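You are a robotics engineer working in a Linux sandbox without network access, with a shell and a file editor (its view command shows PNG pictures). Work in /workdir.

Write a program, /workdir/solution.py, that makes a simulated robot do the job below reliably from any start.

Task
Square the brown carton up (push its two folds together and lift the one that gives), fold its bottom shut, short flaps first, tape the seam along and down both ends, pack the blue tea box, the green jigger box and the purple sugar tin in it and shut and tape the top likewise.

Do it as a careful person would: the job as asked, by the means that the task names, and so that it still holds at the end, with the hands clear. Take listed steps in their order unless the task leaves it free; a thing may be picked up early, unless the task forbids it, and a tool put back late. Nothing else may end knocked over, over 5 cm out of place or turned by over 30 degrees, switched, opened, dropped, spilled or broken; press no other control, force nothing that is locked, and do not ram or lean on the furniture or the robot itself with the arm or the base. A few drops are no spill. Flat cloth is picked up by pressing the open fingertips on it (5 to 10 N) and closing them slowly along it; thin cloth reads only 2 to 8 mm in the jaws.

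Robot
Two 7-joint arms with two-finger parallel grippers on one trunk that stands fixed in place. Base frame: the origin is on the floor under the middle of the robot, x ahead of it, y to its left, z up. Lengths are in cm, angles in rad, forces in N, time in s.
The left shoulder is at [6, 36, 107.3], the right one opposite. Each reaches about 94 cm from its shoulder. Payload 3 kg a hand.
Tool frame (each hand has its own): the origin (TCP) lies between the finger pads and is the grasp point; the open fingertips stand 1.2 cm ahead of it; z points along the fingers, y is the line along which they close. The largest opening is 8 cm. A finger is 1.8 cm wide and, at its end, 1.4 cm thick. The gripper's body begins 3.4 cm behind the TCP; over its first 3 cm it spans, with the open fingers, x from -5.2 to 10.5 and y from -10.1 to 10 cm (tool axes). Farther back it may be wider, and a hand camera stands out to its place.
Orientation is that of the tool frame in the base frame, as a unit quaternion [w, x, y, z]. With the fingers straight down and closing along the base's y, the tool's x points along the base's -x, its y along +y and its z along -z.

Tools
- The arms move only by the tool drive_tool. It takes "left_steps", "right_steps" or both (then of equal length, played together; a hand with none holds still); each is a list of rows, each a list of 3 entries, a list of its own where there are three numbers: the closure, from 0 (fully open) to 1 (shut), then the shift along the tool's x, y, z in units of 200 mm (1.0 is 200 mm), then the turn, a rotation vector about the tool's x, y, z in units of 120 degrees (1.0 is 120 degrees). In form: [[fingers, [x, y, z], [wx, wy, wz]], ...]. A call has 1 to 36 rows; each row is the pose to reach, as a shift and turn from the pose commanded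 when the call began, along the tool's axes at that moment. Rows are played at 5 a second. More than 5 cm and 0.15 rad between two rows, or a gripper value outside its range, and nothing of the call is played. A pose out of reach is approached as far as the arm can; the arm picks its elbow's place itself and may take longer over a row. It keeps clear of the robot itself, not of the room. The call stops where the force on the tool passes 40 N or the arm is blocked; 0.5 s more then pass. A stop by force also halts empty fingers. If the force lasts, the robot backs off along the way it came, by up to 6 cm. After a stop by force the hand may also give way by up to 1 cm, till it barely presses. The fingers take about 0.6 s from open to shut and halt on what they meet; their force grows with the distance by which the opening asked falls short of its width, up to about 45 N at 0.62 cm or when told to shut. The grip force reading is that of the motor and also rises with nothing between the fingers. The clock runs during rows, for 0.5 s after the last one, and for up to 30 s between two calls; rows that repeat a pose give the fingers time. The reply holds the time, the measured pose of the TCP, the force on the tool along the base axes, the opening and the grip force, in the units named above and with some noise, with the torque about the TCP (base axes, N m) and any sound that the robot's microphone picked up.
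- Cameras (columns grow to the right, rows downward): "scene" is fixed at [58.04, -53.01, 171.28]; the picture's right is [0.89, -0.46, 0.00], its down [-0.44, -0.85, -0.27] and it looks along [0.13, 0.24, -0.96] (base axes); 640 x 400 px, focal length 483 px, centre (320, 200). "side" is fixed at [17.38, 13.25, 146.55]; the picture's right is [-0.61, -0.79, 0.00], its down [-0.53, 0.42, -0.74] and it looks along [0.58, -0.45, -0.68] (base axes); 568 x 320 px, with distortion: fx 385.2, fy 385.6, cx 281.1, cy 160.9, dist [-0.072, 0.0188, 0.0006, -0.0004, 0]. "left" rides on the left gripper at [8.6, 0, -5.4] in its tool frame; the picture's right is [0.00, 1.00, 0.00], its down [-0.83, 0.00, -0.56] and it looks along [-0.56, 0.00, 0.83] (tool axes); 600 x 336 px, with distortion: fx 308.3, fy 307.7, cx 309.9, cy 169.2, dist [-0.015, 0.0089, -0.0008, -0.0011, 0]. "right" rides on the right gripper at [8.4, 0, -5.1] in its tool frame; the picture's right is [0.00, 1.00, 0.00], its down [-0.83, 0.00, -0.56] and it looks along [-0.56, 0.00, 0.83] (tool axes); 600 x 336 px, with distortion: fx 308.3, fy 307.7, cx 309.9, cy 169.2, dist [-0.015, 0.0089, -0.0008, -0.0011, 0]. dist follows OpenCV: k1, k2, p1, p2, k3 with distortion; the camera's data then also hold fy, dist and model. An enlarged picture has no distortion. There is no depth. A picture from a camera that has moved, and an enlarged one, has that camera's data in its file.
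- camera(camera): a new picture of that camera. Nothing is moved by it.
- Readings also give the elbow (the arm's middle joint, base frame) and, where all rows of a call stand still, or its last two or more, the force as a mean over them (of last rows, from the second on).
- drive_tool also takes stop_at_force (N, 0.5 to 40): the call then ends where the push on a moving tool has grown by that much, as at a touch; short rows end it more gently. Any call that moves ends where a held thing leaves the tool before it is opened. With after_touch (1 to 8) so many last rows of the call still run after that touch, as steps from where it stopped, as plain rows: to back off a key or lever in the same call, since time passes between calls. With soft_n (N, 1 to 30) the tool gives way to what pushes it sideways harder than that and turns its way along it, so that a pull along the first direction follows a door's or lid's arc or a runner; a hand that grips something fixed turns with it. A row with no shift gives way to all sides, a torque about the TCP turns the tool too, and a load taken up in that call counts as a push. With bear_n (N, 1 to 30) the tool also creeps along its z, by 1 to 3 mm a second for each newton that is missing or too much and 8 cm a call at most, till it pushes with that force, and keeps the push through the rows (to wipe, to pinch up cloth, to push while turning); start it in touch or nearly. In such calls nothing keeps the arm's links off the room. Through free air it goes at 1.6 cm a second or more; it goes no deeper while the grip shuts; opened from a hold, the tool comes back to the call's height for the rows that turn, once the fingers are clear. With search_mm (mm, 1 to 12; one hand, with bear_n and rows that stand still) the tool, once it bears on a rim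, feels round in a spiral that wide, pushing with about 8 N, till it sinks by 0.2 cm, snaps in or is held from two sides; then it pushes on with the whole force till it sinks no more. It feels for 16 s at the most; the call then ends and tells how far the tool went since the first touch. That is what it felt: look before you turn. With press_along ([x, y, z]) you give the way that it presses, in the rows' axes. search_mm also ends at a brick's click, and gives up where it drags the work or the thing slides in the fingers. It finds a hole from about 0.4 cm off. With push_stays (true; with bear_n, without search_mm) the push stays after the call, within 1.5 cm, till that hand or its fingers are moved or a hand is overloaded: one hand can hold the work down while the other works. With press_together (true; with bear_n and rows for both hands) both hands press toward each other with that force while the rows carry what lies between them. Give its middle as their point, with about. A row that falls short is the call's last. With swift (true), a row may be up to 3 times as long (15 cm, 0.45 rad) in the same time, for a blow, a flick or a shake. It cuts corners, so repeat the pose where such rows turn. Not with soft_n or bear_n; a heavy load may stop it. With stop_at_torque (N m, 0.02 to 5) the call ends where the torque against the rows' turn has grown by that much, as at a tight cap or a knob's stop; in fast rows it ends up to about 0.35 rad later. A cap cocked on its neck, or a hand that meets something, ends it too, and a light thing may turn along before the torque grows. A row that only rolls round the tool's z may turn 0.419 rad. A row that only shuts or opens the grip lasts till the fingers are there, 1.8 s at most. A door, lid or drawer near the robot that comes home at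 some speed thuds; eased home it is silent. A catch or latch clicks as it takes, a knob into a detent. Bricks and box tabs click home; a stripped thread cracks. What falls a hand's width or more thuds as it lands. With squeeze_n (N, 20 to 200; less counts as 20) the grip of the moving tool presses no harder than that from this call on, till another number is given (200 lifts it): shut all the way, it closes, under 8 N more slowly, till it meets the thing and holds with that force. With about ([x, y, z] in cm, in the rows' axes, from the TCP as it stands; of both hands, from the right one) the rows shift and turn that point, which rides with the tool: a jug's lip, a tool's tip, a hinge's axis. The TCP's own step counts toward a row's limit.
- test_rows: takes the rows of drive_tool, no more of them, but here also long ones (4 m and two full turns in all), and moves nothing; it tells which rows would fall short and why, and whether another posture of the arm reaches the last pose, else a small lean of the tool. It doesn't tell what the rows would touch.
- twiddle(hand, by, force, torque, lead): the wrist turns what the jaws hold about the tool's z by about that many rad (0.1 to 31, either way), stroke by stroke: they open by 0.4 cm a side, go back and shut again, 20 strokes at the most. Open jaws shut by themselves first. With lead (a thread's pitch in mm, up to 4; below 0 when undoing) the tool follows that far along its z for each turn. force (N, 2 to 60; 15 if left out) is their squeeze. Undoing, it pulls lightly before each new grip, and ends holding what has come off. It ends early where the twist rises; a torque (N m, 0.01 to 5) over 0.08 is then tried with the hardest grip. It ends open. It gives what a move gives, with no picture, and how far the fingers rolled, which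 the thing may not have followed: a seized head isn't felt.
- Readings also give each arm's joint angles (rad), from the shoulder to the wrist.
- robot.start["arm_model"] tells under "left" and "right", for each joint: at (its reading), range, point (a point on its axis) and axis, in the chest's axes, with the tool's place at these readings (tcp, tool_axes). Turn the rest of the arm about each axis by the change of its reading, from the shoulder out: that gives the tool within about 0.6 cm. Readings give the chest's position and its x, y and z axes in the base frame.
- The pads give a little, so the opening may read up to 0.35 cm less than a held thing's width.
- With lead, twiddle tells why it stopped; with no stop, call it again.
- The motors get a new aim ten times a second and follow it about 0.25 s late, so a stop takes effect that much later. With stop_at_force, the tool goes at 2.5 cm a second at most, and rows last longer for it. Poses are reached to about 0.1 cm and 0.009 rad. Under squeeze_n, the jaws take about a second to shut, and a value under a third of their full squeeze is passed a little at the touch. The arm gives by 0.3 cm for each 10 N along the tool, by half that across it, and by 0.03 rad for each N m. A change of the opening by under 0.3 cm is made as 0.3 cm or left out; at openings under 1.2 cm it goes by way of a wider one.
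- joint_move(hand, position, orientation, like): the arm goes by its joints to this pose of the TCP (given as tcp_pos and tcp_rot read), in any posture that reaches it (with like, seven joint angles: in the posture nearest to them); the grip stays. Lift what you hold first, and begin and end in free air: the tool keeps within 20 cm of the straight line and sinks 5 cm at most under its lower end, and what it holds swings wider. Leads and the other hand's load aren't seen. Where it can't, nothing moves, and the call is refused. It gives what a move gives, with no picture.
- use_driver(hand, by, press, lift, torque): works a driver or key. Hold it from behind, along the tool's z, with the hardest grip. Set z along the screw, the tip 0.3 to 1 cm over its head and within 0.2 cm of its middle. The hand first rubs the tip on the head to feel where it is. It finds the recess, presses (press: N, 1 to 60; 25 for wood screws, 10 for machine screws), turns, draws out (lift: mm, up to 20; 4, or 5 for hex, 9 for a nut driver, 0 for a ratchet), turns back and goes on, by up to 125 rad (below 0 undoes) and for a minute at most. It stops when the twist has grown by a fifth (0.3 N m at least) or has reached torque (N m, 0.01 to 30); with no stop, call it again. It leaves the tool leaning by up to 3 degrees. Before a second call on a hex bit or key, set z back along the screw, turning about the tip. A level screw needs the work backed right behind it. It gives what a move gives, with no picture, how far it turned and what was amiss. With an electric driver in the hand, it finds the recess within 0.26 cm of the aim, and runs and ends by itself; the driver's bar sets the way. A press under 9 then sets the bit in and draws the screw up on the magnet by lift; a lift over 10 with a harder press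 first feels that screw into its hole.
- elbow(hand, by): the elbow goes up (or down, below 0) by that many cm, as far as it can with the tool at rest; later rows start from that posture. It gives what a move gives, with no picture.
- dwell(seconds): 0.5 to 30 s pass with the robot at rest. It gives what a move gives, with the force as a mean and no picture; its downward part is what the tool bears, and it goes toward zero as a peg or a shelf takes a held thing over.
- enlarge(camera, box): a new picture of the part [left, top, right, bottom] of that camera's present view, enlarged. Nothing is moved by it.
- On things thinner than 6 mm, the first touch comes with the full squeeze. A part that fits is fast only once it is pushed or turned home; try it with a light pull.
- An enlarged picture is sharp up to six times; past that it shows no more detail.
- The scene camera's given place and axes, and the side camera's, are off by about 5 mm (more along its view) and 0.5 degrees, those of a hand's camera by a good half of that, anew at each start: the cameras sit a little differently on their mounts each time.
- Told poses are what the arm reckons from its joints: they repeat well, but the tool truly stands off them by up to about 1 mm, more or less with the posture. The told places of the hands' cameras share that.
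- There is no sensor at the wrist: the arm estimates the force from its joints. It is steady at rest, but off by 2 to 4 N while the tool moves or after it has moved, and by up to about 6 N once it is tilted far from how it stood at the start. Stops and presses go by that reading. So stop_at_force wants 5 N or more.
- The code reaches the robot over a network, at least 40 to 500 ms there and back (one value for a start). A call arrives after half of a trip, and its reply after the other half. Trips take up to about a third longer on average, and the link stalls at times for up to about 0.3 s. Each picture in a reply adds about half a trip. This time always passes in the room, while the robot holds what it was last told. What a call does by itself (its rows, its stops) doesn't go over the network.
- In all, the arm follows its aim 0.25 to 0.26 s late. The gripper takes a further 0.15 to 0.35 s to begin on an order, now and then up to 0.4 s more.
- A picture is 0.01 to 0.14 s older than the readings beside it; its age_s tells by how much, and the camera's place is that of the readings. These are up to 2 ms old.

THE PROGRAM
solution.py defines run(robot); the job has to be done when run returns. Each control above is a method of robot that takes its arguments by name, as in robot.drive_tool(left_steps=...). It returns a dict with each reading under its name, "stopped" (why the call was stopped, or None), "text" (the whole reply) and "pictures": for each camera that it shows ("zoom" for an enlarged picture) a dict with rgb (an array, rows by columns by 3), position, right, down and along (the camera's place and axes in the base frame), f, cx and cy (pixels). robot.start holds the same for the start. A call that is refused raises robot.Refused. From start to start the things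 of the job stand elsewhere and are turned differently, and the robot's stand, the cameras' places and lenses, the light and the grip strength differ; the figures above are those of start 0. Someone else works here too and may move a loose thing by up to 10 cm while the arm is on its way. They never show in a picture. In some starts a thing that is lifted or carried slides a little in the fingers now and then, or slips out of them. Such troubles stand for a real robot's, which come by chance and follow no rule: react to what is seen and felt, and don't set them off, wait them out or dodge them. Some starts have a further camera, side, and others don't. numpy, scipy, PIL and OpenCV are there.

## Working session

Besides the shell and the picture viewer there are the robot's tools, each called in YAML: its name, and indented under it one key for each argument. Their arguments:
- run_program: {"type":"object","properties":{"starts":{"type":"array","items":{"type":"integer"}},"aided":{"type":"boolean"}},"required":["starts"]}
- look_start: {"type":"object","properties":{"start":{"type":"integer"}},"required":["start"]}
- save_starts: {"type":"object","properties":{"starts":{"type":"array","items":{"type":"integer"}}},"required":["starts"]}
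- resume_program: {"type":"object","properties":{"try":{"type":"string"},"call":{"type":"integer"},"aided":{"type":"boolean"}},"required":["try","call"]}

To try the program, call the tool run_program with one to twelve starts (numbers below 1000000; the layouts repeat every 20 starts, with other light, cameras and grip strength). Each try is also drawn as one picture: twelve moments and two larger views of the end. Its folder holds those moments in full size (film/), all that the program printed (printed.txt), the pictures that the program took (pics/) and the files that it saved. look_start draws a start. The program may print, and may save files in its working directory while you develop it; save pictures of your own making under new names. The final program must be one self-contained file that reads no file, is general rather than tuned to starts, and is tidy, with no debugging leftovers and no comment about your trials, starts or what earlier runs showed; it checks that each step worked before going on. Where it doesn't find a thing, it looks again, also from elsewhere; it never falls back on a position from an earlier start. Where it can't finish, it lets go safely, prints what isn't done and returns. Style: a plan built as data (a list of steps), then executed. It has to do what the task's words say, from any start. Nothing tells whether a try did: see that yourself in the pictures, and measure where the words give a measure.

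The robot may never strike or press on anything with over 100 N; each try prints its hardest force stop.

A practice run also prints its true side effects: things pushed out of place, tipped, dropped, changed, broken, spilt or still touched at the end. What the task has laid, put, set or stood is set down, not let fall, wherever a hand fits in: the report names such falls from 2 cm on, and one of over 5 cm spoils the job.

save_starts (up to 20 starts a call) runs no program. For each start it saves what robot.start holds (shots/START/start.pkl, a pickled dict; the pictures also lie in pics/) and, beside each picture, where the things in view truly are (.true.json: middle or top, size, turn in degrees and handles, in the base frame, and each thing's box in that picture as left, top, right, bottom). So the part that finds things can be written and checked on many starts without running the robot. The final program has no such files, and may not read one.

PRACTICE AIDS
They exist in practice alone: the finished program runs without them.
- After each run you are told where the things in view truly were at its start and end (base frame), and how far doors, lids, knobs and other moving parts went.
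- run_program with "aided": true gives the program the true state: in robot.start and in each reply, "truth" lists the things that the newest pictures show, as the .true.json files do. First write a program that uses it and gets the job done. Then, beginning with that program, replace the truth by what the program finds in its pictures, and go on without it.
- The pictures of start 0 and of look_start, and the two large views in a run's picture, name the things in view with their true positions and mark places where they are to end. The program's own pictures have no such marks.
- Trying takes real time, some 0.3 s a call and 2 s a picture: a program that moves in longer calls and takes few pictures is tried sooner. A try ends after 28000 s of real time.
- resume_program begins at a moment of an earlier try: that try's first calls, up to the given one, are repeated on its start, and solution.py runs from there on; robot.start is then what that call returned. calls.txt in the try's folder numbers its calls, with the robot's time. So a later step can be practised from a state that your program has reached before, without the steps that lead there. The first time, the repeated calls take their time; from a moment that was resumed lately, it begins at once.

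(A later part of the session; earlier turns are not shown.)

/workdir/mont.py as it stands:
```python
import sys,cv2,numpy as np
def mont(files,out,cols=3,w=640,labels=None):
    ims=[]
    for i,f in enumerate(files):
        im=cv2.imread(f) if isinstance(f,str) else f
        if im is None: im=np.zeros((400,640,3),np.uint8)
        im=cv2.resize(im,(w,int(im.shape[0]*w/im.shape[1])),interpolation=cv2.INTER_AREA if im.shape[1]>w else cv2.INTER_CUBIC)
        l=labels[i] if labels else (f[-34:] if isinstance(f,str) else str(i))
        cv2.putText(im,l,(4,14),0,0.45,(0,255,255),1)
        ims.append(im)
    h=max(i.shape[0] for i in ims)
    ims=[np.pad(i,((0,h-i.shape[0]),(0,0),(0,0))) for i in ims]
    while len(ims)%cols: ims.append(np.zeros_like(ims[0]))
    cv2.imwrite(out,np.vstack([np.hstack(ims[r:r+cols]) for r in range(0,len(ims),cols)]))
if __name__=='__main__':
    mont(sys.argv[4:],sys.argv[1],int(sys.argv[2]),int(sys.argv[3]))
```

```bash
cd /workdir && cat src/ops0.py src/gun0.py src/dbg.py && for e in 19 20 21 22; do echo "=== e$e"; cat src/e$e.py; done
```

```text
SIDE = {'left': -1, 'right': 1}
def sind(a): return math.sin(math.radians(a))
def cosd(a): return math.cos(math.radians(a))
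def face(s, ex, el, gam=0, cam=-1):
    up = rot(ex,-gam) @ Z
    return frame(-s*ex*cosd(el) - up*sind(el), x=cam*(up*cosd(el) - s*ex*sind(el)))
def both(b, fn, params, **kw):
    return b.play({h: [fn(SIDE[h], *np.atleast_1d(p)) for p in params] for h in HANDS}, **kw)
def forces(b, tag=''): print('  ', tag, *[(h[0], np.round(b.meas(h)[0],1).tolist(), b.force(h).tolist()) for h in HANDS])
def carton(b):
    state(b); t = b.T['brown carton']; ex = rot(Z, t['yaw']) @ X
    return vec(*t['centre'][:2], 74), ex, np.cross(Z, ex)
def square(b, c, ex, ey):
    def W(x,y,z): return c + x*ex + y*ey + z*Z
    def finger(s, x, z, tilt=0, gap=0, up=.3):
        R = rot(ey, s*tilt) @ frame(-Z, x=s*ex); return W(x,0,z) - R @ vec(-.9-gap,0,1.24-up), R
    F = lambda: (b.force('right') - b.force('left')) @ ex / 2
    def pose(th, roll, pre, tl, tr, lift=0):
        t, r = math.radians(th), math.radians(roll); gap = .35*min(1, th/50)
        A = (9.5 - 19*math.cos(r), .35+19*math.sin(r)); C = (9.5+13*math.cos(t-r), .35+13*math.sin(t-r))
        return finger(-1, A[0]+pre, A[1]+lift, tl, gap, np.interp(th,[15,50],[.27,.8])), finger(1, C[0]-pre, C[1]+lift, tr, gap, np.interp(th,[15,50],[.65,.8]))
    def sweep(P, tag='', **kw):
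        b.play({'left':[p[0] for p in P], 'right':[p[1] for p in P]}, **kw)
        if tag: print(tag, 'F %.1f' % F(), walls(b))
    b.grip = {'left': .35, 'right': .35}
    sweep([pose(2,0,-.7,0,0,15), pose(2,0,-.7,0,0,1)]); sweep([pose(2,0,-.7,0,0)], step=.3)
    P = 1.2
    for k in range(3):
        sweep([pose(2,0,P,0,0)], step=.3)
        if k < 2: P += (33 - F()) * .04
    def level(th): t = math.radians(th); return math.degrees(math.atan2(13*math.sin(t), 19+13*math.cos(t)))
    def roll(th): return level(th)*np.interp(th,[12,50],[0,1]) + np.interp(th,[100,148],[0,15])
    def nom(th): return pose(th, roll(th), np.interp(th,[6,15,30,45],[P,.9,.3,0]), np.interp(th,[30,110,148],[0,28,39]), np.interp(th,[30,110],[0,10]))
    sweep([nom(a) for a in range(3,13)], '12'); sweep([nom(a) for a in range(14,31,2)], '30')
    sweep([nom(a) for a in range(33,133,3)] + [nom(134), nom(136)], '136')
    sweep([nom(a) for a in range(132,119,-4)])
    sweep([pose(120-24*k, roll(120)+(6-roll(120))*k, 0, 31+9*min(1,2*k)-5*max(0,2*k-1), 10) for k in np.linspace(.1,1,10)], 'down')
    b.play({'left': [(b.cmd['left'][0]-ex*4,)], 'right': [(b.cmd['right'][0]+ex*2,), ]}, step=.4)
    b.play({'left': [(b.cmd['left'][0]-ex*4+Z*20,)], 'right': [(b.cmd['right'][0]+ex*4+Z*10,), ]})
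def stand_up(b, c, ex, ey, dest=None):
    dest = c if dest is None else dest
    def grip(s, gap, phi=0, h=6.85, k=0, el=0):
        R = face(s, ex, el, phi-18, 1)
        return c + (dest-c)*k + Z*h + rot(ex,-phi) @ (-ey*1.5+Z*1.2) + s*ex*(9.85+gap+1.24), R
    b.grip = {'left': .35, 'right': .35}
    both(b, grip, [(8,18,26,0,55), (3,0,12,0,25), (1,)]); both(b, grip, [(-.45,)], step=.25); forces(b)
    both(b, grip, [(-.45,0,10)] + [(-.45,a,min(15,10+a/6),a/90) for a in range(6,91,6)] + [(-.45,90,12.3,1)], step=2); forces(b)
    both(b, grip, [(-.45,90,11.7,1)], step=.2); forces(b); both(b, grip, [(1,90,11.7,1)], step=.3)
    both(b, grip, [(5,90,13,1), (8,18,24,1,35)])
def tip_on(hinge, d, n, r, R, gap=0):
    """TCP with the fingertip's nearest corner at r along d from the hinge, on the side n."""
    k = np.clip(-(R[:,0] @ n) * 6, -1, 1)
    return hinge + d*r + n*(.18+gap) - R @ vec(.9*k, 0, 1.24), R
GRASP = vec(-5, -1.75, 0)
ROLLER = vec(14.15, -4.9, 0); BLADE = vec(13.0, -2.3, 0)
G2T = np.diag([-1., 1, -1])
def gun_pose(P, travel, lean, up=Z):
    """TCP pose with the roller's axis at P; handle leaning toward the travel by lean degrees."""
    w = np.cross(-up, -travel)
    Rg = rot(np.cross(up, travel), lean) @ np.column_stack([-up, -travel, w])
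    return P + Rg @ (GRASP - ROLLER), Rg @ G2T
def take_gun(b, G, yaw):
    u = rot(Z,yaw) @ X; v = np.cross(Z,u)
    p = G + GRASP[0]*u + GRASP[1]*v; R = frame(-Z, x=-u)
    b.play({'right': [(p+Z*15, R, .3), (p+Z*4,), (p,)]})
    b.jaws('right', 1, 6, squeeze_n=200)
def state(b, tag=''):
    T = {}
    for cam in ('scene', 'side'):
        b.pic(cam, tag + '_' + cam if tag else None); T.update(b.truth)
    b.T = T
    ab = lambda n: ''.join(w[0] for w in n[13:].split() if w != 'flap')
    print('==', tag, 't=%.0f' % b.last['clock'], ' '.join('%s=%.0f' % (ab(n), t['now']) for n, t in sorted(T.items(), key=lambda a: ab(a[0])[::-1]) if 'now' in t), end=' ')
    for n, t in T.items():
        if n == 'brown carton' or (n == 'teal tape gun' and t['tilt']): print('|', n[6:], t['centre'], t['yaw'], t['tilt'], end=' ')
        elif not any(w in n for w in ('carton', 'box', 'tin', 'leaflet', 'gun')): print('|', t, end=' ')
    print()
    return T
def zoom(b, cam, P, half, name):
    c = b.pic(cam); u = project(c, P)[0]; r = half * c['f'] / np.dot(P - c['position'], c['along'])
    H, Wd = c['rgb'].shape[:2]; r = max(r, Wd / 12)
    return b.pic(cam, name, [max(0, u[0] - r), max(0, u[1] - r * H / Wd), min(Wd, u[0] + r), min(H, u[1] + r * H / Wd)])
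def walls(b):
    T = {t['name']: t for t in b.r.camera(camera='scene')['truth']}
    c = T.get('brown carton', {})
    return [t['now'] for n, t in T.items() if 'wall' in n], c.get('centre'), c.get('tilt')
def flaps(b, tag='', end='bottom', cams=('scene','side')):
    T = {}
    for cam in cams: T.update({t['name']: t for t in b.r.camera(camera=cam)['truth']})
    c = T.get('brown carton', {})
    print(tag, ' '.join('%s=%.0f' % (n[13], t['now']) for n, t in sorted(T.items()) if end in n), c.get('centre'), c.get('yaw'), c.get('tilt'), 'lw', T.get('brown carton left wall',{}).get('now'), 'F', b.force('left'), b.force('right'))
    return T
def rep(b, tag, c=None, ex=None):
    L = b.last; p, R = b.meas('right'); P = p + R @ G2T @ (ROLLER-GRASP)
    T = {t['name']: t for t in b.r.camera(camera='scene')['truth']}; k = T.get('brown carton', {})
    print(tag, 'roller %.2f %.2f' % ((P-c)@ex, P[2]-74), 'Fr %.1f %.1f' % (b.force('right')@ex, b.force('right')[2]), 'T %.2f' % (np.array(L['right_torque'])@np.cross(Z,ex)), 'Fl %.1f %.1f' % (b.force('left')@ex, b.force('left')[2]), 'w', L['right_width'], L.get('heard'), k.get('centre'), k.get('yaw'), k.get('tilt'))
=== e19
def run(robot):
    b = Bot(robot); b.grip = {'left': .35, 'right': .35}
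    c = vec(68.05,-26.25,74); ex = rot(Z,-81.8) @ X; ey = np.cross(Z,ex)
    b.play({h: [(b.cmd[h][0]+SIDE[h]*ex*8+Z*3,), (b.cmd[h][0]+SIDE[h]*ex*(12 if h=='left' else 8)+Z*14,)] for h in HANDS})
    b.by('left', Y*10)
    def pinch(c, yaw, up=0):
        ex = rot(Z,yaw) @ X; ey = np.cross(Z,ex)
        return c - ey*6.67 + Z*(21.8+up), frame(-Z, x=-ex)
    b.play({'right': [pinch(c,-81.5,8)+(.6,), pinch(c,-81.5)]}); b.jaws('right', 1, 5, squeeze_n=20)
    c2 = vec(66,-25,74); yaw = -20
    b.play({'right': [pinch(c+(c2-c)*k, -81.5+(yaw+81.5)*k, .1) for k in np.linspace(0,1,12)]}); b.jaws('right', .6, 4); flaps(b,'turned')
    c = c2; ex = rot(Z,yaw) @ X; ey = np.cross(Z,ex); a_ = -ey
    b.by('right', Z*6); b.by('right', -ey*8); b.grip = {'left': .1, 'right': .1}
    def fold(s, a, r, el, gap=0):
        d = -s*a_*sind(a) + Z*cosd(a); n = s*a_*cosd(a) + Z*sind(a)
        return tip_on(c + s*a_*6.67 + Z*16.7, d, n, r, face(s, a_, el, 0, 1), gap)
    def path(a): return (a, np.interp(a,[0,60,90],[5,4.5,4]), np.interp(a,[0,90],[20,30]))
    both(b, fold, [(0,8,40,8), (0,5,20,2), path(0)]); flaps(b,'free')
    a0 = 0
    for amax in (30,45,60,90,99):
        ok = both(b, fold, [path(a) for a in np.linspace(a0, amax, 7)]); flaps(b, 'at %d' % amax); a0 = amax
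        if not ok: return
    state(b,'a'); b.last = robot.dwell(seconds=10)
    both(b, fold, [path(a) for a in np.linspace(90, 30, 7)] + [(0,8,40,6)]); flaps(b, 'rest'); state(b,'b')
=== e20
def run(robot):
    b = Bot(robot); b.grip = {'left': .35, 'right': .35}
    c = vec(68.05,-26.25,74); ex = rot(Z,-82.3) @ X; ey = np.cross(Z,ex)
    def fold(s, a, r, el, gap=0):
        d = -s*ex*sind(a) + Z*cosd(a); n = s*ex*cosd(a) + Z*sind(a)
        return tip_on(c + s*ex*9.67 + Z*16.3, d, n, r, face(s, ex, el, 0, 1), gap)
    def path(a): return (a, np.interp(a,[0,30,60,90,125,140],[4,4,3,2.0,1.7,1.9]), np.interp(a,[0,90,125,150],[25,35,45,50]))
    a0 = 50
    for amax, wait in ((135,30),(150,30),(150,60)):
        both(b, fold, [path(a) for a in range(a0, amax+1, 5)]); flaps(b, 'at %d' % amax)
        for k in range(wait//30): b.last = robot.dwell(seconds=30)
        flaps(b, 'waited'); state(b, 'w%d' % amax)
        both(b, fold, [path(a) for a in range(amax, a0-1, -10)] + [path(a0)]); flaps(b, '   rest')
=== e21
def run(robot):
    b = Bot(robot); b.grip = {'left': .1, 'right': .1}
    c = vec(66.25,-25,74); ex = rot(Z,-20) @ X; ey = np.cross(Z,ex)
    W = lambda x,y,z: c + x*ex + y*ey + z*Z
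    RL = rot(ey,-12) @ frame(-Z, x=-ex)
    b.play({'left': [(W(-3,18,34),), (W(-7,0,30), RL, .5)], 'right': [(vec(64,-50,104), None), (vec(66,-60,100), rot(Z,10)@DOWN, .3)]})
    b.go('left', W(-7,0,23)); b.go('left', W(-7,0,18.6), step=1); flaps(b,'a'); b.go('left', W(-7,0,17.9), step=.2); flaps(b,'held')
    take_gun(b, vec(75,-65.1,76.9), 10); b.show(hands=['right'])
    g = lambda x,z,l: gun_pose(W(x,0,z), -ex, l)
    b.play({'right': [(vec(68,-66,90),), (vec(60,-52,104),), (vec(68,-42,114), g(0,0,0)[1]), g(16,18,5), g(13,11.8,5)]}); b.show(hands=['right'])
    zoom(b, 'side', W(11,0,15), 14, 'z0')
    b.go('right', *g(10,11.8,5), step=.15, stop_at_force=6); b.show(hands=['right'])
    P = b.meas('right')[0] + b.meas('right')[1] @ G2T @ (ROLLER-GRASP); print('roller', (P-c)@ex, (P-c)@ey, P[2]-74); flaps(b,'touch')
    b.go('right', *g(10.3,11.8,5), step=.2); b.show(hands=['right']); flaps(b,'press')
    b.go('right', *g(10.3,16.3,5), step=.5); b.show(hands=['right']); flaps(b,'up'); zoom(b, 'side', W(11,0,15), 14, 'z1')
    b.play({'right': [g(9.5+(1.5-.7*cosd(a))*cosd(a), 16.55+1.25*sind(a), 5) for a in range(0,91,15)] + [g(6,17.8,5)]}, step=.5); b.show(hands=['right']); flaps(b,'top')
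    zoom(b, 'scene', W(8,0,15), 14, 'z2'); zoom(b, 'side', W(8,0,15), 14, 'z3'); state(b)
=== e22
def run(robot):
    b = Bot(robot); b.grip = {'left': .5, 'right': 1}
    c = vec(66.15,-24.9,74); ex = rot(Z,-19.5) @ X; ey = np.cross(Z,ex)
    W = lambda x,y,z: c + x*ex + y*ey + z*Z
    g = lambda x,z,l: gun_pose(W(x,0,z), -ex, l)
    b.by('left', -Z*.5, step=.2); flaps(b,'held')
    b.play({'right': [g(10.9,17.3,5), g(10.5,18.2,5), g(9.7,18.6,5), g(8.3,18.6,5)]}, step=.5); flaps(b,'over'); zoom(b, 'side', W(8,0,15), 12, 'z0')
    b.play({'right': [g(8.3,17.75,5)]}, step=.2); flaps(b,'down')
    b.play({'right': [g(6,17.75,5)]}, step=.5); flaps(b,'6'); zoom(b, 'side', W(8,0,15), 12, 'z1')
    b.by('left', Z*5); flaps(b,'left up'); b.by('left', Z*3+ey*25)
    b.play({'right': [g(0,17.75,25)]}, step=.6); flaps(b,'0'); zoom(b, 'side', W(3,0,15), 14, 'z2')
    b.play({'right': [g(-8,17.75,45)]}, step=.6); flaps(b,'-8'); zoom(b, 'scene', W(0,0,15), 18, 'z3'); state(b); print(b.last['text'])
```

```bash
cd /workdir && for e in 24 26 27 29 30; do echo "=== e$e"; cat src/e$e.py; done; cat tools.py lay.py gam.py
```

```text
=== e24
def run(robot):
    b = Bot(robot); b.grip = {'left': .5, 'right': 1}
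    c = vec(66.15,-24.9,74); ex = rot(Z,-19.5) @ X; ey = np.cross(Z,ex)
    W = lambda x,y,z: c + x*ex + y*ey + z*Z
    g = lambda x,z,l: gun_pose(W(x,0,z), -ex, l)
    b.cmd['right'] = g(-8,17.75,45)
    b.play({'left': [(W(-1.5,8,22), rot(ex,-25)@frame(-Z, x=-ey)), (W(-1.5,5,19),)]}); b.go('left', W(-1.5,5,17.95), step=.2); rep(b,'held',c,ex)
    b.play({'right': [g(-10,17.9,50), g(-12.2,17.9,55)]}, step=.4); rep(b,'out',c,ex)
    b.play({'right': [g(-12.2,15.8,55)]}, step=.4); rep(b,'below',c,ex); zoom(b, 'side', W(-9,0,14), 12, 'z0')
    b.play({'right': [g(-10.6,15.6,55)]}, step=.3); rep(b,'wall',c,ex)
    for z in (13,10):
        b.play({'right': [g(-10.6,z,55)]}, step=.5); rep(b,'down',c,ex)
    zoom(b, 'side', W(-9,0,13), 12, 'z1')
    for l in (45,40,35,30):
        x = -9.85 + .4 - max(1.2, 2.6*cosd(l) - 1.15*sind(l))
        b.play({'right': [g(x,10,l)]}, turn=.04); rep(b,'lean %d'%l,c,ex)
    zoom(b, 'side', W(-9,0,13), 12, 'z2')
    for x in (-13,-16):
        b.play({'right': [g(x,10,30)]}, step=.5); rep(b,'away',c,ex)
    zoom(b, 'side', W(-9,0,13), 12, 'z3'); state(b)
=== e26
def put_path(G, yaw):
    u = rot(Z,yaw) @ X; v = np.cross(Z,u)
    p = G + GRASP[0]*u + GRASP[1]*v; R = frame(-Z, x=-u)
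    return p, R
def run(robot):
    b = Bot(robot); b.grip = {'left': .5, 'right': 1}
    c = vec(66.15,-24.9,74); ex = rot(Z,-19.5) @ X; ey = np.cross(Z,ex)
    W = lambda x,y,z: c + x*ex + y*ey + z*Z
    g = lambda x,z,l: gun_pose(W(x,0,z), -ex, l)
    b.cmd['right'] = g(-10.6,15.6,55)
    b.by('left', -Z*.6, step=.2); rep(b,'held',c,ex)
    b.play({'right': [g(-9.6,15.3,55)]}, step=.3); rep(b,'press',c,ex)
    b.play({'right': [g(-9.6,10.5,55)]}, step=.5); rep(b,'down',c,ex); zoom(b, 'side', W(-9,0,13), 10, 'z0')
    for x in (-12,-14,-16,-17,-18,-19,-20):
        b.play({'right': [g(x,10.5,55)]}, step=.5); rep(b,'away',c,ex)
        if x in (-14,): zoom(b, 'side', W(-11,0,13), 10, 'z%d' % -x)
        if b.last.get('heard') == 'snap': break
    b.by('left', Z*6); b.by('left', Z*5+ey*25)
    p, R = put_path(vec(75,-65.1,76.9), 10)
    b.play({'right': [g(-14,14,40), g(-13,22,20), (vec(62,-42,114), g(0,0,0)[1])]}); b.show(hands=['right']); b.jmove('right', vec(60,-55,106), R, [-.2,.1,0,2.1,0,1,-.3]); b.play({'right': [(vec(68,-66,90),), (p+Z*2,)]})
    b.go('right', p+Z*.1, step=.3); b.show(hands=['right']); b.jaws('right', .3); b.by('right', Z*20)
    for k, (tgt, R) in enumerate(VIEWS(W, ex, ey)):
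        b.go('right', b.cmd['right'][0]*vec(1,1,0)+Z*108); b.go('right', tgt*vec(1,1,0)+Z*108, R); b.go('right', tgt); b.pic('right', 'r%d' % k)
    state(b)
def VIEWS(W, ex, ey):
    R1 = rot(ey,-15) @ frame(-Z, x=-ex); R2 = frame(-Z, x=rot(Z,-50) @ ex)
    return [(look_pose(W(-9.85,0,13), 24, R1), R1), (look_pose(W(9.85,0,13), 26, R2), R2)]
=== e27
C0 = vec(66.2,-24.75,74); YAW = -19
def roll_pose(s, c, yaw, gap, gam, h, el=12):
    ex = rot(Z,yaw) @ X; a = -np.cross(Z,ex)
    t = el*cosd(gam)
    R = face(s, a, t, gam, 1)
    return c + Z*h + s*a*(6.85+gap+1.24*cosd(t)+.9*abs(sind(t))) + rot(a,-gam)@Z*1.24*sind(t), R
C1 = vec(66,-16,74)
def paths(s):
    P = lambda *a, **k: roll_pose(s, *a, **k)
    a = -np.cross(Z, rot(Z,YAW)@X)
    pre = [(C0+s*a*17+Z*32, face(s,a,60,0,1)), P(C0,YAW,8,0,24,30), P(C0,YAW,8,-90,22), P(C0,YAW,8,-180,20), P(C0,YAW,4,-180,11), P(C0,YAW,1,-180,11)]
    turn = [P(C0,YAW,-.45,-180,15.5)] + [P(C0+(C1-C0)*k, YAW+4*k, -.45, -180+180*k, 15.5) for k in np.linspace(0,1,25)] + [P(C1,YAW+4,-.45,0,6.5)]
    return pre, [P(C0,YAW,-.45,-180,11)], turn, [P(C1,YAW+4,-.45,0,5.85)], [P(C1,YAW+4,1,0,5.9), P(C1,YAW+4,5,0,8), P(C1,YAW+4,6,0,24,40)]
def run(robot):
    b = Bot(robot); b.grip = {'left': .35, 'right': 1}
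    u = rot(Z,10) @ X; v = np.cross(Z,u); p = vec(75,-65.1,76.9) + GRASP[0]*u + GRASP[1]*v; R = frame(-Z, x=-u)
    b.play({'right': [(vec(60,-52,104), R), (vec(68,-66,90),), (p+Z*2,)]})
    b.go('right', p+Z*.1, step=.3); b.show(hands=['right']); b.jaws('right', .3); b.by('right', Z*25)
    c = C0; ex = rot(Z,YAW) @ X; ey = np.cross(Z,ex); W = lambda x,y,z: c + x*ex + y*ey + z*Z
    R1 = rot(ey,-15) @ frame(-Z, x=-ex); R2 = frame(-Z, x=rot(Z,-50) @ ex)
    for k, (tgt, R) in enumerate([(look_pose(W(-9.85,0,13), 24, R1), R1), (look_pose(W(9.85,0,13), 26, R2), R2)]):
        b.go('right', tgt*vec(1,1,0)+Z*108, R); b.go('right', tgt); b.pic('right', 'r%d' % k); b.go('right', tgt*vec(1,1,0)+Z*108)
    b.go('right', vec(62,-45,108), DOWN, .35)
    Rb = rot(Z,95-180) @ DOWN; Rb = frame(rot(Y,-8)@-Z, x=rot(Z,95)@X)
    b.play({'left': [(vec(70,0,100), DOWN, 0), (vec(75.6,-5.2,88), Rb), (vec(75.6,-5.2,76.8),)]}); b.jaws('left', 1, 6, squeeze_n=20); b.show(hands=['left'])
    b.play({'left': [(vec(74,-5,88),), (vec(60,22,88),), (vec(60,22,77.5),)]}); b.by('left', -Z*.6, step=.2); b.show(hands=['left']); b.jaws('left', .1); b.by('left', Z*25); b.go('left', vec(62,0,108), DOWN, .35)
    L, Rr = paths(-1), paths(1)
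    for i, st in enumerate((4,.25,2,.2,2)):
        b.play({'left': L[i], 'right': Rr[i]}, step=st); forces(b, str(i))
    state(b, 'a')
=== e29
C0 = vec(66.2,-24.75,74); YAW = -19
def roll_pose(s, c, yaw, gap, gam, h, el=12):
    ex = rot(Z,yaw) @ X; a = -np.cross(Z,ex)
    t = el*cosd(gam)
    R = face(s, a, t, gam, 1)
    return c + Z*h + s*a*(6.85+gap+1.24*cosd(t)+.9*abs(sind(t))) + rot(a,-gam)@Z*1.24*sind(t), R
C1 = vec(66,-10,74)
def paths(s):
    P = lambda *a, **k: roll_pose(s, *a, **k)
    a = -np.cross(Z, rot(Z,YAW)@X)
    pre = [(C0+s*a*17+Z*32, face(s,a,60,0,1)), P(C0,YAW,8,0,24,30), P(C0,YAW,8,-90,22), P(C0,YAW,8,-180,20), P(C0,YAW,4,-180,11), P(C0,YAW,1,-180,11)]
    turn = [P(C0,YAW,-.45,-180,15.5)] + [P(C0+(C1-C0)*k, YAW+4*k, -.45, -180+180*k, 15.5) for k in np.linspace(0,1,25)] + [P(C1,YAW+4,-.45,0,6.5)]
    return pre, [P(C0,YAW,-.45,-180,11)], turn, [P(C1,YAW+4,-.45,0,5.85)], [P(C1,YAW+4,1,0,5.9), P(C1,YAW+4,5,0,8), P(C1,YAW+4,6,0,24,40)]

def where(b, name):
    for cam in ('left','scene','side'):
        T = {t['name']: t for t in b.r.camera(camera=cam)['truth']}
        if name in T: return vec(*T[name]['centre']), T[name]['yaw']
def pick(b, name, tilt=0):
    p, yaw = where(b, name); yaw = 180 if 'tin' in name else yaw % 180 + (180 if yaw % 180 < 60 else 0)
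    R = frame(rot(Y,-tilt)@-Z, x=rot(Z,yaw)@X)
    for z in (16,12,8,5):
        b.go('left', p+Z*z, R, 0); p, _ = where(b, name); print(name, z, p)
    b.go('left', p+Z*5); b.go("left", p+Z*1.2); b.jaws('left', 1, 3, squeeze_n=20); b.show(hands=['left']); b.by('left', Z*10); print('weight', b.force('left'))
def run(robot):
    b = Bot(robot); b.grip = {'left': 0, 'right': .35}
    for name, tilt, to in (("blue tea box", 16, vec(60,22,77.4)), ('purple sugar tin', 0, vec(72,26,77.3))):
        pick(b, name, tilt); b.go('left', to+Z*10); b.go('left', to, step=2); b.jaws('left', 0, 2); b.by('left', Z*25)
    b.go('left', vec(62,0,108), DOWN, .35)
    L, Rr = paths(-1), paths(1)
    for i, st in enumerate((4,.25,2,.2,2)):
        b.play({'left': L[i], 'right': Rr[i]}, step=st); forces(b, str(i))
    state(b, 'a')
=== e30
c = vec(66.05,-10.05,74); ex = rot(Z,-15) @ X; ey = np.cross(Z,ex); a_ = -ey
W = lambda x,y,z: c + x*ex + y*ey + z*Z
def splay(s, a, r, el=80, gap=0):
    d = s*a_*sind(a) + Z*cosd(a); n = -s*a_*cosd(a) + Z*sind(a)
    return tip_on(c + s*a_*6.67 + Z*10.3, d, n, r, face(s, a_, el, 0, -1), gap)
def path(a): return (a, np.interp(a,[0,60,90,140],[5.2,4.5,3.5,3]), np.interp(a,[0,90],[75,85]))
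def run(robot):
    b = Bot(robot); b.grip = {'left': .35, 'right': .35}
    b.play({'left': [(vec(68,12,100), DOWN, 0), (vec(72,26.1,88),), (vec(72,26.1,78),)], 'right': [(vec(60,-35,100), DOWN), (None,), (None,)]}); b.jaws('left', 1, 3, squeeze_n=20)
    b.play({'left': [(vec(72,26,98),), (W(0,0,24),), (W(0,0,14),)]}); b.jaws('left', .2, 5); b.show(hands=['left']); print(b.last.get('heard')); b.by('left', Z*12)
    b.grip = {'left': .5, 'right': .5}
    both(b, splay, [(0,12,75,-3)]); both(b, splay, [(0,10,75,.5), (0,5.2,75,.5)]); flaps(b,'free','top')
    a0 = 0
    for amax in (30,60,90,120,145):
        ok = both(b, splay, [path(a) for a in np.linspace(a0, amax, 7)]); flaps(b, 'at %d' % amax, 'top'); a0 = amax
        if not ok: break
    state(b,'a'); b.last = robot.dwell(seconds=10)
    both(b, splay, [path(a) for a in np.linspace(a0, 50, 7)] + [(40,12,75,3)]); flaps(b, 'rest', 'top'); state(b,'b')
import sys,json,glob,os
exec(open('/workdir/src/base0.py').read()); exec(open('/workdir/src/kin0.py').read())
from mont import mont
def load(name):
    name=name[:-4] if name.endswith('.png') else name
    c={k:(np.array(v) if isinstance(v,list) else v) for k,v in json.load(open(name+'.json')).items()}
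    c['rgb']=cv2.imread(name+'.png')[...,::-1].copy(); return c
def ortho(c,o,u,v,ur,vr,s=30,grid=2,gain=1.0):
    U,V=np.meshgrid(np.arange(ur[0],ur[1],1/s),np.arange(vr[1],vr[0],-1/s))
    P=o+U.reshape(-1,1)*u+V.reshape(-1,1)*v
    uv=project(c,P).reshape(*U.shape,2).astype(np.float32)
    im=cv2.remap(c['rgb'],uv[...,0]-.5,uv[...,1]-.5,cv2.INTER_CUBIC)[...,::-1]
    im=np.clip(im*float(gain),0,255).astype(np.uint8).copy(); ov=im.copy()
    if grid:
        for a in np.arange(math.ceil(ur[0]/grid)*grid,ur[1],grid):
            x=int(round((a-ur[0])*s)); cv2.line(ov,(x,0),(x,9999),(255,255,0),1); cv2.putText(im,'%g'%a,(x+1,im.shape[0]-3),0,.4,(0,0,255));cv2.putText(ov,'%g'%a,(x+1,im.shape[0]-3),0,.4,(0,0,255))
        for a in np.arange(math.ceil(vr[0]/grid)*grid,vr[1],grid):
            y=int(round((vr[1]-a)*s)); cv2.line(ov,(0,y),(9999,y),(255,255,0),1); cv2.putText(im,'%g'%a,(1,y-2),0,.4,(0,0,255));cv2.putText(ov,'%g'%a,(1,y-2),0,.4,(0,0,255))
    return cv2.addWeighted(im,.7,ov,.3,0)
def lastrun(k=0): return sorted(glob.glob('/workdir/runs/*'),key=lambda d:int(os.path.basename(d).split('_')[0]))[-1-k]
import pickle
S0=pickle.load(open('/workdir/shots/4/start.pkl','rb'))
ARM={h:Arm(S0['arm_model'][h],np.array(S0['chest position'])) for h in HANDS}
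def follow(h,poses,q=None,show=True):
    A=ARM[h]; q=A.q0.copy() if q is None else q; p0,R0,_,_=A.fk(q)
    for p1,R1 in poses:
        w=rv(R0.T@R1); k=max(1,math.ceil(np.linalg.norm(p1-p0)/4),math.ceil(np.linalg.norm(w)/.13)); worst=0; mm=9
        for j in range(1,k+1):
            q,e=A.ik(p0+(p1-p0)*j/k,R0@Rot.from_rotvec(w*j/k).as_matrix(),q,n=20,centre=.05); worst=max(worst,e); mm=min(mm,np.minimum(q-A.lo,A.hi-q).min())
        if show: print(np.round(p1,1),'err %.2f margin %.2f'%(worst,mm),np.round(q,2),'wrist',np.round(A.fk(q)[2][4],0))
        p0,R0=p1,R1
    return q
from tools import *
def truth(k):
    T={}
    for f in sorted(glob.glob('/workdir/shots/%d/pics/*.true.json'%k)):
        j=json.load(open(f)); j=j if isinstance(j,list) else j.get('things',j)
        for t in j: T[t['name']]=t
    if 'brown carton' not in T:
        for n,xo in (('brown carton back wall',13),('brown carton left wall',-3),('brown carton right wall',16)):
            if n in T:
                a=np.array(T[n]['axis']); ex=np.array([-a[1],a[0],0]); ex=ex*np.sign(ex@(np.array(T[n]['pivot'])-T[n]['centre']))*(-1 if 'right' in n else 1)
                T['brown carton']={'centre':np.round(np.array(T[n]['centre'])-xo*ex,1).tolist(),'yaw':math.degrees(math.atan2(ex[1],ex[0]))}; break
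    return T
if __name__=='__main__':
    S=6; tiles=[]
    for k in range(20):
        T=truth(k); im=np.full((110*S//2,70*S//2*1+60,3),255,np.uint8)
        P=lambda p:(int((p[0]-40)*3),int((35-p[1])*3))
        def rect(c,yaw,xr,yr,col):
            R=rot(Z,yaw)[:2,:2]; cv2.polylines(im,[np.array([P(np.array(c[:2])+R@np.array(q)) for q in ((xr[0],yr[0]),(xr[1],yr[0]),(xr[1],yr[1]),(xr[0],yr[1]))])],True,col,1)
        c=T.get('brown carton',{'centre':[0,0],'yaw':0}); rect(c['centre'],c['yaw'],(-9.5,22.5),(-11.6,11.6),(0,80,160)); rect(c['centre'],c['yaw'],(20,22.5),(-11.6,-9),(0,0,255))
        s='%2d carton %s %4d'%(k,c['centre'][:2],c['yaw'])
        for n,col,sz in (('blue tea box',(255,0,0),(4.75,2.5)),('green jigger box',(0,160,0),(4.5,2.2)),('purple sugar tin',(160,0,160),(2.8,2.8)),('teal tape gun',(160,160,0),(15,6)),('leaflet',(0,0,0),None)):
            t=[v for m,v in T.items() if n in m]
            if not t: continue
            t=t[0]
            if sz is None: sz=np.array(t['size'][:2])/2
            rect(t['centre'],t['yaw'],(-sz[0],sz[0]),(-sz[1],sz[1]),col); s+=' | %s %s %d'%(n[0],t['centre'][:2],t['yaw'])
        for h,y in (('l',36),('r',-36)): cv2.circle(im,P((6,y)),78*3,(200,200,200))
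        cv2.putText(im,str(k),(3,14),0,.5,0); im[:,-1]=0; im[-1]=0; tiles.append(im); print(s)
    cv2.imwrite('v/m.png',np.vstack([np.hstack(tiles[i:i+7]+[tiles[0]*0]*(7-len(tiles[i:i+7]))) for i in range(0,20,7)]))
import sys,cv2,numpy as np
from mont import mont
cols,w,g=int(sys.argv[1]),int(sys.argv[2]),float(sys.argv[3])
mont('v/m.png',cols,w,sys.argv[4:]) if False else None
import subprocess; subprocess.run(['python3','mont.py','v/m.png',str(cols),str(w)]+sys.argv[4:])
im=cv2.imread('v/m.png'); cv2.imwrite('v/m.png',(255*(im/255.)**g).astype(np.uint8))
```

View /workdir/start0/pics/000_scene.png

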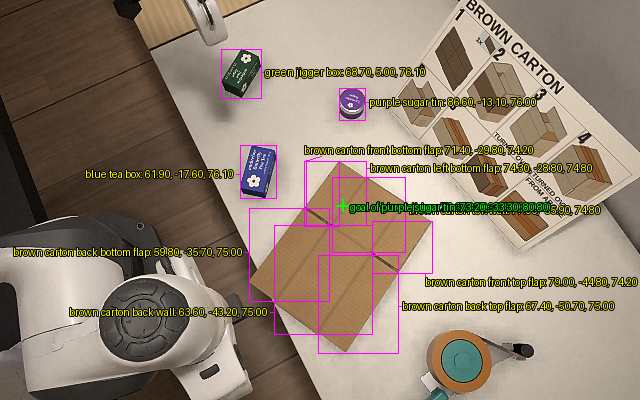

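```bash
cd /workdir && python3 lay.py && cat shots/0/pics/000_scene.true.json | head -c 2500
```

```text
 0 carton [75.2, -37.3] -153 | b [61.9, -17.6] 49 | g [68.7, 5.0] -145 | p [86.6, -13.1] 132
 1 carton [72.6, -27.7]  -95 | b [85.3, 4.4] 180 | g [80.6, -7.7] 87 | p [57.9, -9.8] 96
 2 carton [67.5, -24.5]  -83 | b [86.3, 6.5] -134 | g [74.1, 1.0] -15 | p [88.2, -6.2] -175
 3 carton [78.3, -17.6] -119 | b [59.2, -7.5] -88 | g [66.6, 7.4] 47 | p [77.0, 0.7] -156
 4 carton [78.0, -22.6] -117 | b [64.0, 3.1] -93 | g [76.9, 7.6] -71 | p [87.8, 2.7] -83 | t [75.0, -60.1] 10
 5 carton [72.1, -28.5] -100 | b [65.9, -5.7] 112 | g [86.4, -13.1] -57 | p [80.1, -0.3] 7
 6 carton [75.1, -32.2] -116 | b [81.9, 7.1] -48 | g [68.1, 13.1] 0 | p [78.8, -9.4] -179
 7 carton [65.2, -26.4]  -83 | b [75.6, -5.8] 95 | g [76.8, 15.2] 19 | p [66.3, 5.7] 93
 8 carton [76.7, -31.5] -109 | b [60.1, 6.9] 59 | g [87.5, 4.1] -60 | p [73.9, -13.9] 5 | t [75.0, -65.1] 10
 9 carton [70.1, -34.7]  -49 | b [68.4, -9.8] -13 | g [67.5, -0.2] -151 | p [82.3, -6.5] -106
10 carton [75.7, -28.8] -120 | b [60.3, -14.8] -72 | g [61.2, 5.9] 152 | p [71.8, 0.6] -59
11 carton [68.4, -25.7]   47 | b [66.3, -1.5] 49 | g [72.6, 16.7] -67 | p [83.6, 6.4] -66 | t [75.0, -60.1] 10
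12 carton [69.0, -30.0]  -67 | b [68.3, 6.9] -61 | g [66.3, -5.2] 23 | p [79.6, -5.4] -138
13 carton [68.8, -19.4]  -73 | b [85.7, -0.5] 37 | g [73.2, 10.2] -4 | p [87.5, 18.5] -33
14 carton [71.0, -32.0] -111 | b [80.7, -2.6] 165 | g [66.5, -1.2] 180 | p [68.0, -11.1] -33
15 carton [73.8, -23.4]  -97 | b [77.0, -6.0] -69 | g [88.0, -5.9] 106 | p [81.1, 13.5] -109
16 carton [73.8, -15.9]  -82 | b [63.9, 11.6] 11 | g [75.2, 1.6] -7 | p [74.8, 11.9] -37
17 carton [76.9, -24.0]  -84 | b [70.4, 6.1] -34 | g [67.0, -6.3] -176 | p [81.1, 4.3] -90 | t [75.0, -65.1] 10
18 carton [67.6, -22.3]  -81 | b [57.2, 2.2] -108 | g [71.3, -1.7] 124 | p [90.4, 8.1] 51
19 carton [74.8, -17.2] -140 | b [64.1, 7.8] 117 | g [76.0, 5.7] 40 | p [89.5, 7.0] -50
{"time_s": 0.0, "things": [{"name": "brown carton", "centre": [75.2, -37.3, 74.2], "size": [19.0, 10.1, 0.4], "yaw": -153.0, "tilt": 0, "foot_top_z": [74.0, 74.3]}, {"name": "blue tea box", "centre": [61.9, -17.6, 76.1], "size": [9.5, 5.0, 4.2], "yaw": 49.0, "tilt": 0, "foot_top_z": [74.0, 78.2], "box": [240, 145, 276, 198]}, {"name": "brown carton inside", "top": [73.2, -33.3, 80.8], "size": [17.8, 11.8], "yaw": -153.0}, {"name": "green jigger box", "centre": [68.7, 5.0, 76.1], "size": [9.0, 4.4, 4.2], "yaw": -145.0, "tilt": 0, "foot_top_z": [74.0, 78.2], "box": [221, 49, 261, 98]}, {"name": "purple sugar tin", "centre": [86.6, -13.1, 76.0], "size": [5.6, 5.6, 4.0], "yaw": 132.0, "tilt": 0, "foot_top_z": [74.0, 78.0], "box": [339, 88, 365, 120]}, {"name": "brown carton right bottom flap", "centre": [57.3, -37.4, 74.4], "handles": [[58.0, -34.3, 74.3]], "moves": "turns", "axis": [0.89, 0.45, -0.03], "pivot": [58.8, -40.4, 74.4], "now": -0.0, "shut_open": [90.0, 0.0]}, {"name": "brown carton right wall", "centre": [60.9, -44.5, 74.4], "moves":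 "turns", "axis": [-0.45, 0.89, 0.0], "pivot": [66.7, -41.6, 74.3], "now": 2.0, "shut_open": [90.0, 0.0]}, {"name": "brown carton back bottom flap", "centre": [59.8, -35.7, 75.0], "handles": [[56.0, -34.9, 75.0]], "moves": "turns", "axis": [-0.89, -0.45, 0.0], "pivot": [61.3, -38.7, 75.0], "now": 0.0, "shut_open": [90.0, 0.0], "box": [249, 208, 329, 301]}, {"name": "brown carton back wall", "centre": [63.6, -43.2, 75.0], "moves": "turns", "axis": [-0.45, 0.89, 0.0], "pivot": [55.1, -47.5, 74.8], "now": 178.0, "shut_open": [90.0, 0.0], "box": [274, 225, 372, 334]}, {"name": "brown carton right top flap", "centre": [64.5, -51.7, 74.4], "handles": [[65.7, -53.9, 74.4]], "moves": "turns", "axis": [-0.89, -0.45, 0.03], "pivot": [63.0, -48.7, 74.4], "now": -0.0, "shut_open": [90.0, 0.0]}, {"name": "brown carton back top flap", "centre": [67.4, -50.7, 75.0], "handles": [[68.5, -52.9, 75.0]], "moves": "turns", "axis": [0.89, 0.45, 0.0], "pivot": [65.9, -47.7, 75.0], "now": 0.0, "shut_open": [90.0, 0.0], "box": [318, 255, 398, 353]}, {"name": "brown carton front bottom flap", "centre": [71.4, -29.8, 74.2], "handles": [[73.0, -26.2, 74.2]], "moves": "turns", "axis": [0.89, 0.45, 0.0], "pivot": [72.9, -32.8, 74.2], "now": 0.0, "shut_open": [90.0, 0.0], "box": [304, 161, 339, 226]}, {"name": "brown carton left bottom flap", "centre": [74.3, -28.8, 74.8], "handles": [[71.3, -27.5, 74.9]], "moves": "turns", "axis": [-0.89, -0.45, 0.
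```

View /workdir/v/m.png

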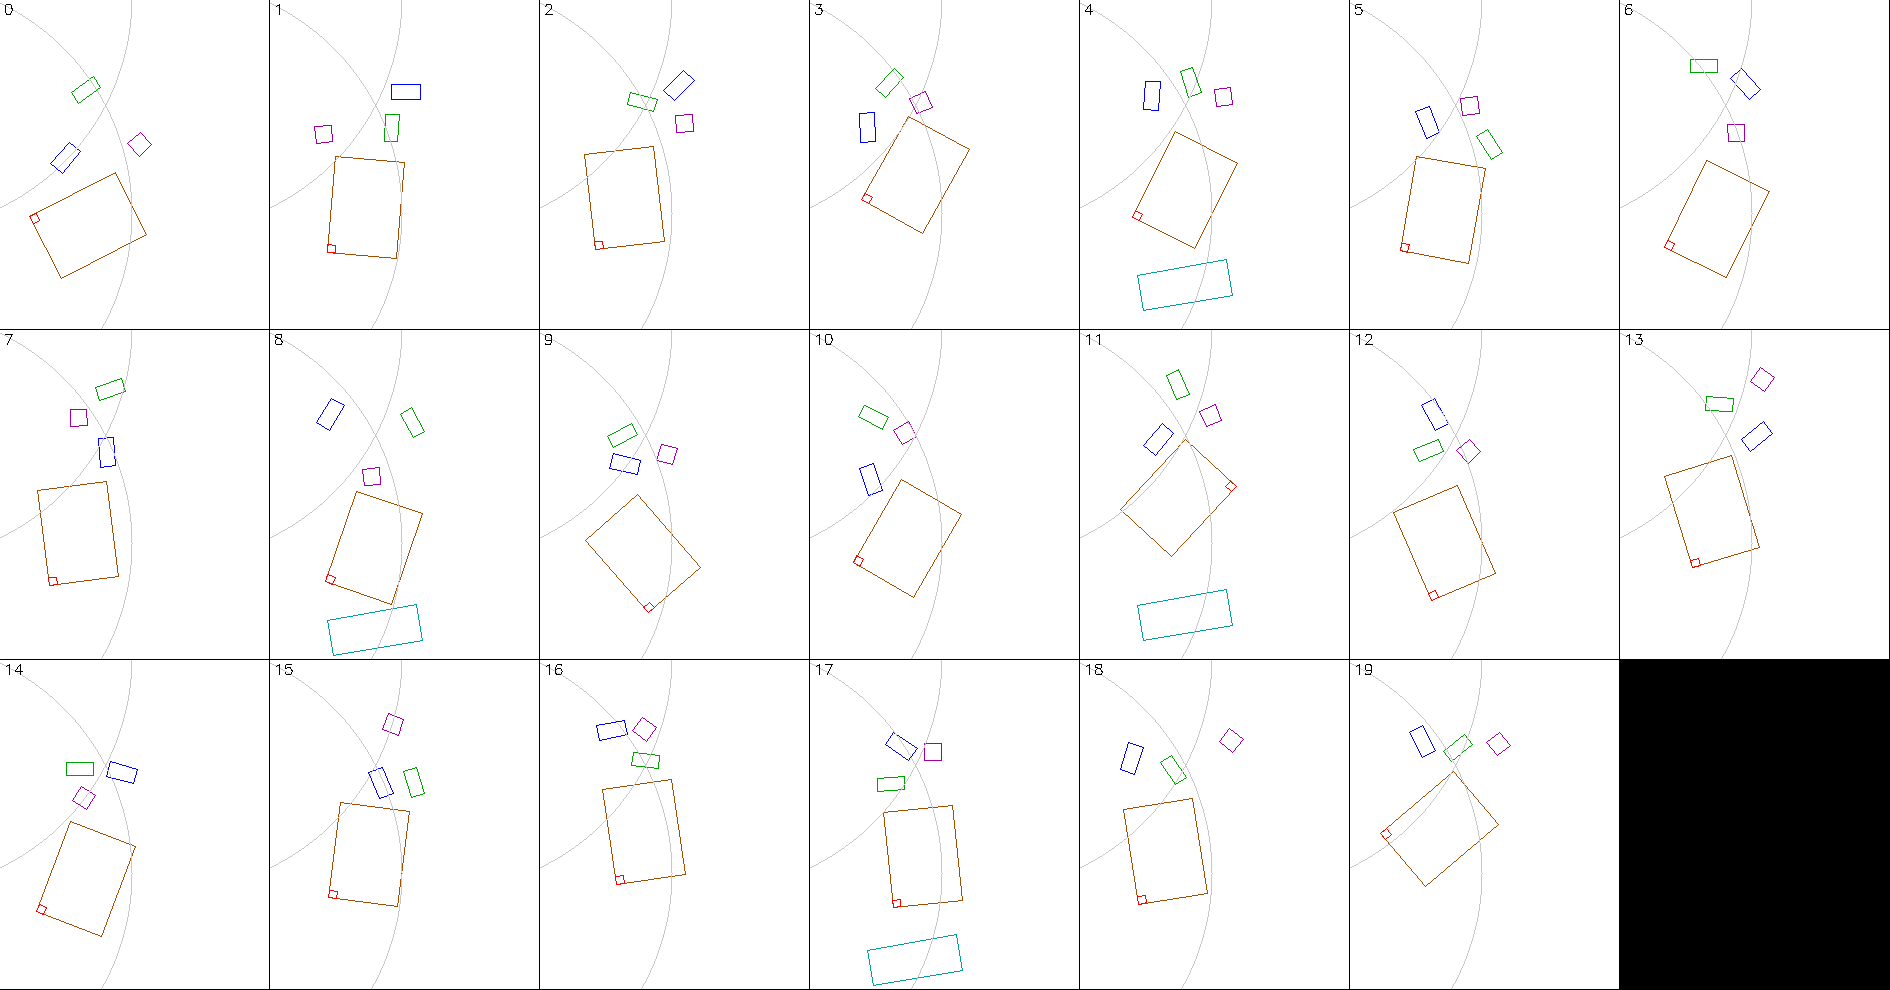

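```bash
cd /workdir && for r in 034 044 049; do echo "== $r"; cut -c1-200 runs/${r}*/printed.txt | head -24; done; tail -3 runs/049*/calls.txt | cut -c1-200; head -3 runs/049*/calls.txt | cut -c1-200; ls runs/049*/
```

```text
== 034
at 135 b=0 f=0 l=123 r=130 [61.4, -27.1, 85.6] -81.0 90 lw 88.5 F [-0.6 -3.6  4.4] [-0.3  3.6  4. ]
waited b=0 f=0 l=124 r=130 [61.4, -27.1, 85.6] -81.0 90 lw 88.6 F [-0.7 -3.7  4.3] [-0.8  2.6  3.1]
== w135 t=175 bb=0 fb=0 lb=124 rb=130 bt=0 ft=1 lt=0 rt=-0 bw=91 lw=89 rw=89 | carton [61.4, -27.1, 85.6] -81.0 90 
   rest b=0 f=0 l=74 r=78 [61.4, -27.1, 85.6] -81.0 90 lw 88.6 F [-1.7 -0.3 -0.8] [ 1.1 -2.  -4.7]
at 150 b=0 f=0 l=138 r=139 [61.4, -27.1, 85.6] -81.0 90 lw 88.5 F [-0.2 -5.7  3.5] [1.7 4.3 2.8]
waited b=0 f=0 l=138 r=139 [61.4, -27.1, 85.6] -81.0 90 lw 88.6 F [-0.5 -5.4  3.5] [1.1 3.7 3.3]
== w150 t=217 bb=0 fb=0 lb=138 rb=139 bt=0 ft=1 lt=0 rt=-0 bw=91 lw=89 rw=89 | carton [61.4, -27.1, 85.6] -81.0 90 
   rest b=0 f=0 l=84 r=84 [61.4, -27.1, 85.6] -81.0 90 lw 88.8 F [-1.   0.3 -1.4] [ 2.1 -1.7 -4.8]
at 150 b=0 f=0 l=139 r=139 [61.4, -27.1, 85.6] -81.0 90 lw 88.8 F [ 0.  -6.   2.8] [0.1 6.4 4.8]
waited b=0 f=0 l=139 r=139 [61.4, -27.2, 85.6] -81.0 90 lw 88.8 F [ 0.2 -5.4  2.8] [0.1 6.8 4.2]
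== w150 t=289 bb=0 fb=0 lb=139 rb=139 bt=0 ft=1 lt=0 rt=-0 bw=91 lw=89 rw=89 | carton [61.4, -27.2, 85.6] -81.0 90 
   rest b=0 f=0 l=84 r=84 [61.4, -27.1, 85.6] -81.0 90 lw 88.8 F [-1.3 -0.6 -1.2] [ 3.2 -2.2 -4.7]
== 044
held roller -11.15 16.17 Fr 1.3 -10.4 T 0.41 Fl -4.9 14.5 w 2.2 None [63.9, -31.2, 85.6] -19.0 90
press roller -10.76 15.38 Fr -5.5 -6.9 T 1.10 Fl 1.8 13.1 w 2.2 rip [64.1, -31.2, 85.6] -19.0 90
down roller -10.71 10.68 Fr -3.8 -7.3 T 0.92 Fl 1.5 13.4 w 2.22 rip [64.1, -31.2, 85.6] -19.0 90
away roller -12.60 11.15 Fr 3.2 -10.8 T 0.27 Fl 1.3 13.4 w 2.22 None [64.1, -31.2, 85.6] -19.0 90
away roller -14.60 11.11 Fr 3.0 -8.0 T 0.14 Fl 0.7 14.0 w 2.22 None [64.1, -31.2, 85.6] -19.0 90
away roller -16.63 11.20 Fr 1.0 -9.2 T 0.25 Fl 0.2 14.4 w 2.22 None [64.1, -31.2, 85.6] -19.0 90
away roller -17.68 11.14 Fr 0.7 -8.4 T 0.24 Fl 0.4 13.7 w 2.22 None [64.1, -31.1, 85.6] -19.0 90
away roller -18.64 11.20 Fr 2.8 -9.0 T 0.28 Fl -1.0 14.3 w 2.22 None [64.1, -31.1, 85.6] -19.0 90
away roller -19.75 11.22 Fr 2.5 -8.1 T 0.16 Fl 1.3 13.2 w 2.22 snap [64.1, -31.1, 85.6] -19.0 90
 t=460.9  
     r [62.01, -41.89, 114.24] err [0.01 0.11 0.24] F [1.6, -1.6, -7.6] T [0.3, -0.06, 0.14] w 2.2 41.8
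Traceback (most recent call last):
  File "solution.py", line 258, in run
    b.play({'right': [g(-14,14,40), g(-13,22,20), (vec(62,-42,114), g(0,0,0)[1])]}); b.show(hands=['right']); b.jmove('right', vec(60,-55,106), R, [-.2,.1,0,2.1,0,1,-.3]); b.play({'right': [(vec(68,-6
                                                                                                              ~~~~~~~^^^^^^^^^^^^^^^^^^^^^^^^^^^^^^^^^^^^^^^^^^^^^^^^^^^^^
  File "solution.py", line 78, in jmove
    s.last = s.r.joint_move(hand=h, position=[float(a) for a in p], orientation=matq(R), **kw)
             ~~~~~~~~~~~~~~^^^^^^^^^^^^^^^^^^^^^^^^^^^^^^^^^^^^^^^^^^^^^^^^^^^^^^^^^^^^^^^^^^^
== 049
 t=590.4  
     l [66.11, -9.99, 87.91] err [ 0.06  0.06 -0.09] F [-1.1, 1.1, 0.7] T [0.0, 0.3, -0.05] w 6.4 0.1
thud
free b=0 f=-0 l=0 r=-0 [64.4, -16.5, 79.2] 165.0 90 lw 89.0 F [ 0.1  0.5 -0.9] [ 0.6 -1.8 -0.6]
at 30 b=-27 f=-28 l=0 r=-0 [64.4, -16.5, 79.2] 165.0 90 lw 89.0 F [-1.8 -5.   2.8] [2.  5.  0.2]
at 60 b=-57 f=-58 l=0 r=-0 [64.4, -16.5, 79.2] 165.0 90 lw 89.0 F [-1.7 -1.1  6.6] [-1.5  3.1  4.7]
at 90 b=-86 f=-87 l=0 r=-0 [64.4, -16.5, 79.2] 165.0 90 lw 89.0 F [-0.2  2.1  5.7] [ 1.3 -0.6  6. ]
at 120 b=-111 f=-114 l=0 r=-0 [64.4, -16.5, 79.2] 165.0 90 lw 89.0 F [-2.3  0.1  7.8] [-0.8  0.2  7. ]
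at 145 b=-136 f=-137 l=0 r=-0 [64.4, -16.5, 79.2] 165.0 90 lw 89.0 F [0.3 5.1 4.7] [-3.5 -4.9  4.7]
== a t=612 bb=90 fb=90 lb=90 rb=90 bt=-136 ft=-137 lt=0 rt=-0 bw=91 lw=89 rw=89 | carton [64.4, -16.5, 79.2] 165.0 90 
rest b=-82 f=-83 l=0 r=-0 [64.4, -16.6, 79.2] 165.0 90 lw 89.0 F [-0.3  1.   0. ] [ 0.1 -1.  -1.9]
== b t=627 bb=90 fb=90 lb=90 rb=90 bt=-82 ft=-83 lt=0 rt=-0 bw=91 lw=89 rw=89 | carton [64.4, -16.6, 79.2] 165.0 90 
332 627.9 s camera
333 628.3 s camera
334 628.8 s camera
1 4.4 s drive_tool
2 6.0 s drive_tool
3 8.1 s drive_tool
a_scene.json
a_scene.png
a_side.json
a_side.png
b_scene.json
b_scene.png
b_side.json
b_side.png
calls.txt
film
film.png
pics
printed.txt
solution.py
```

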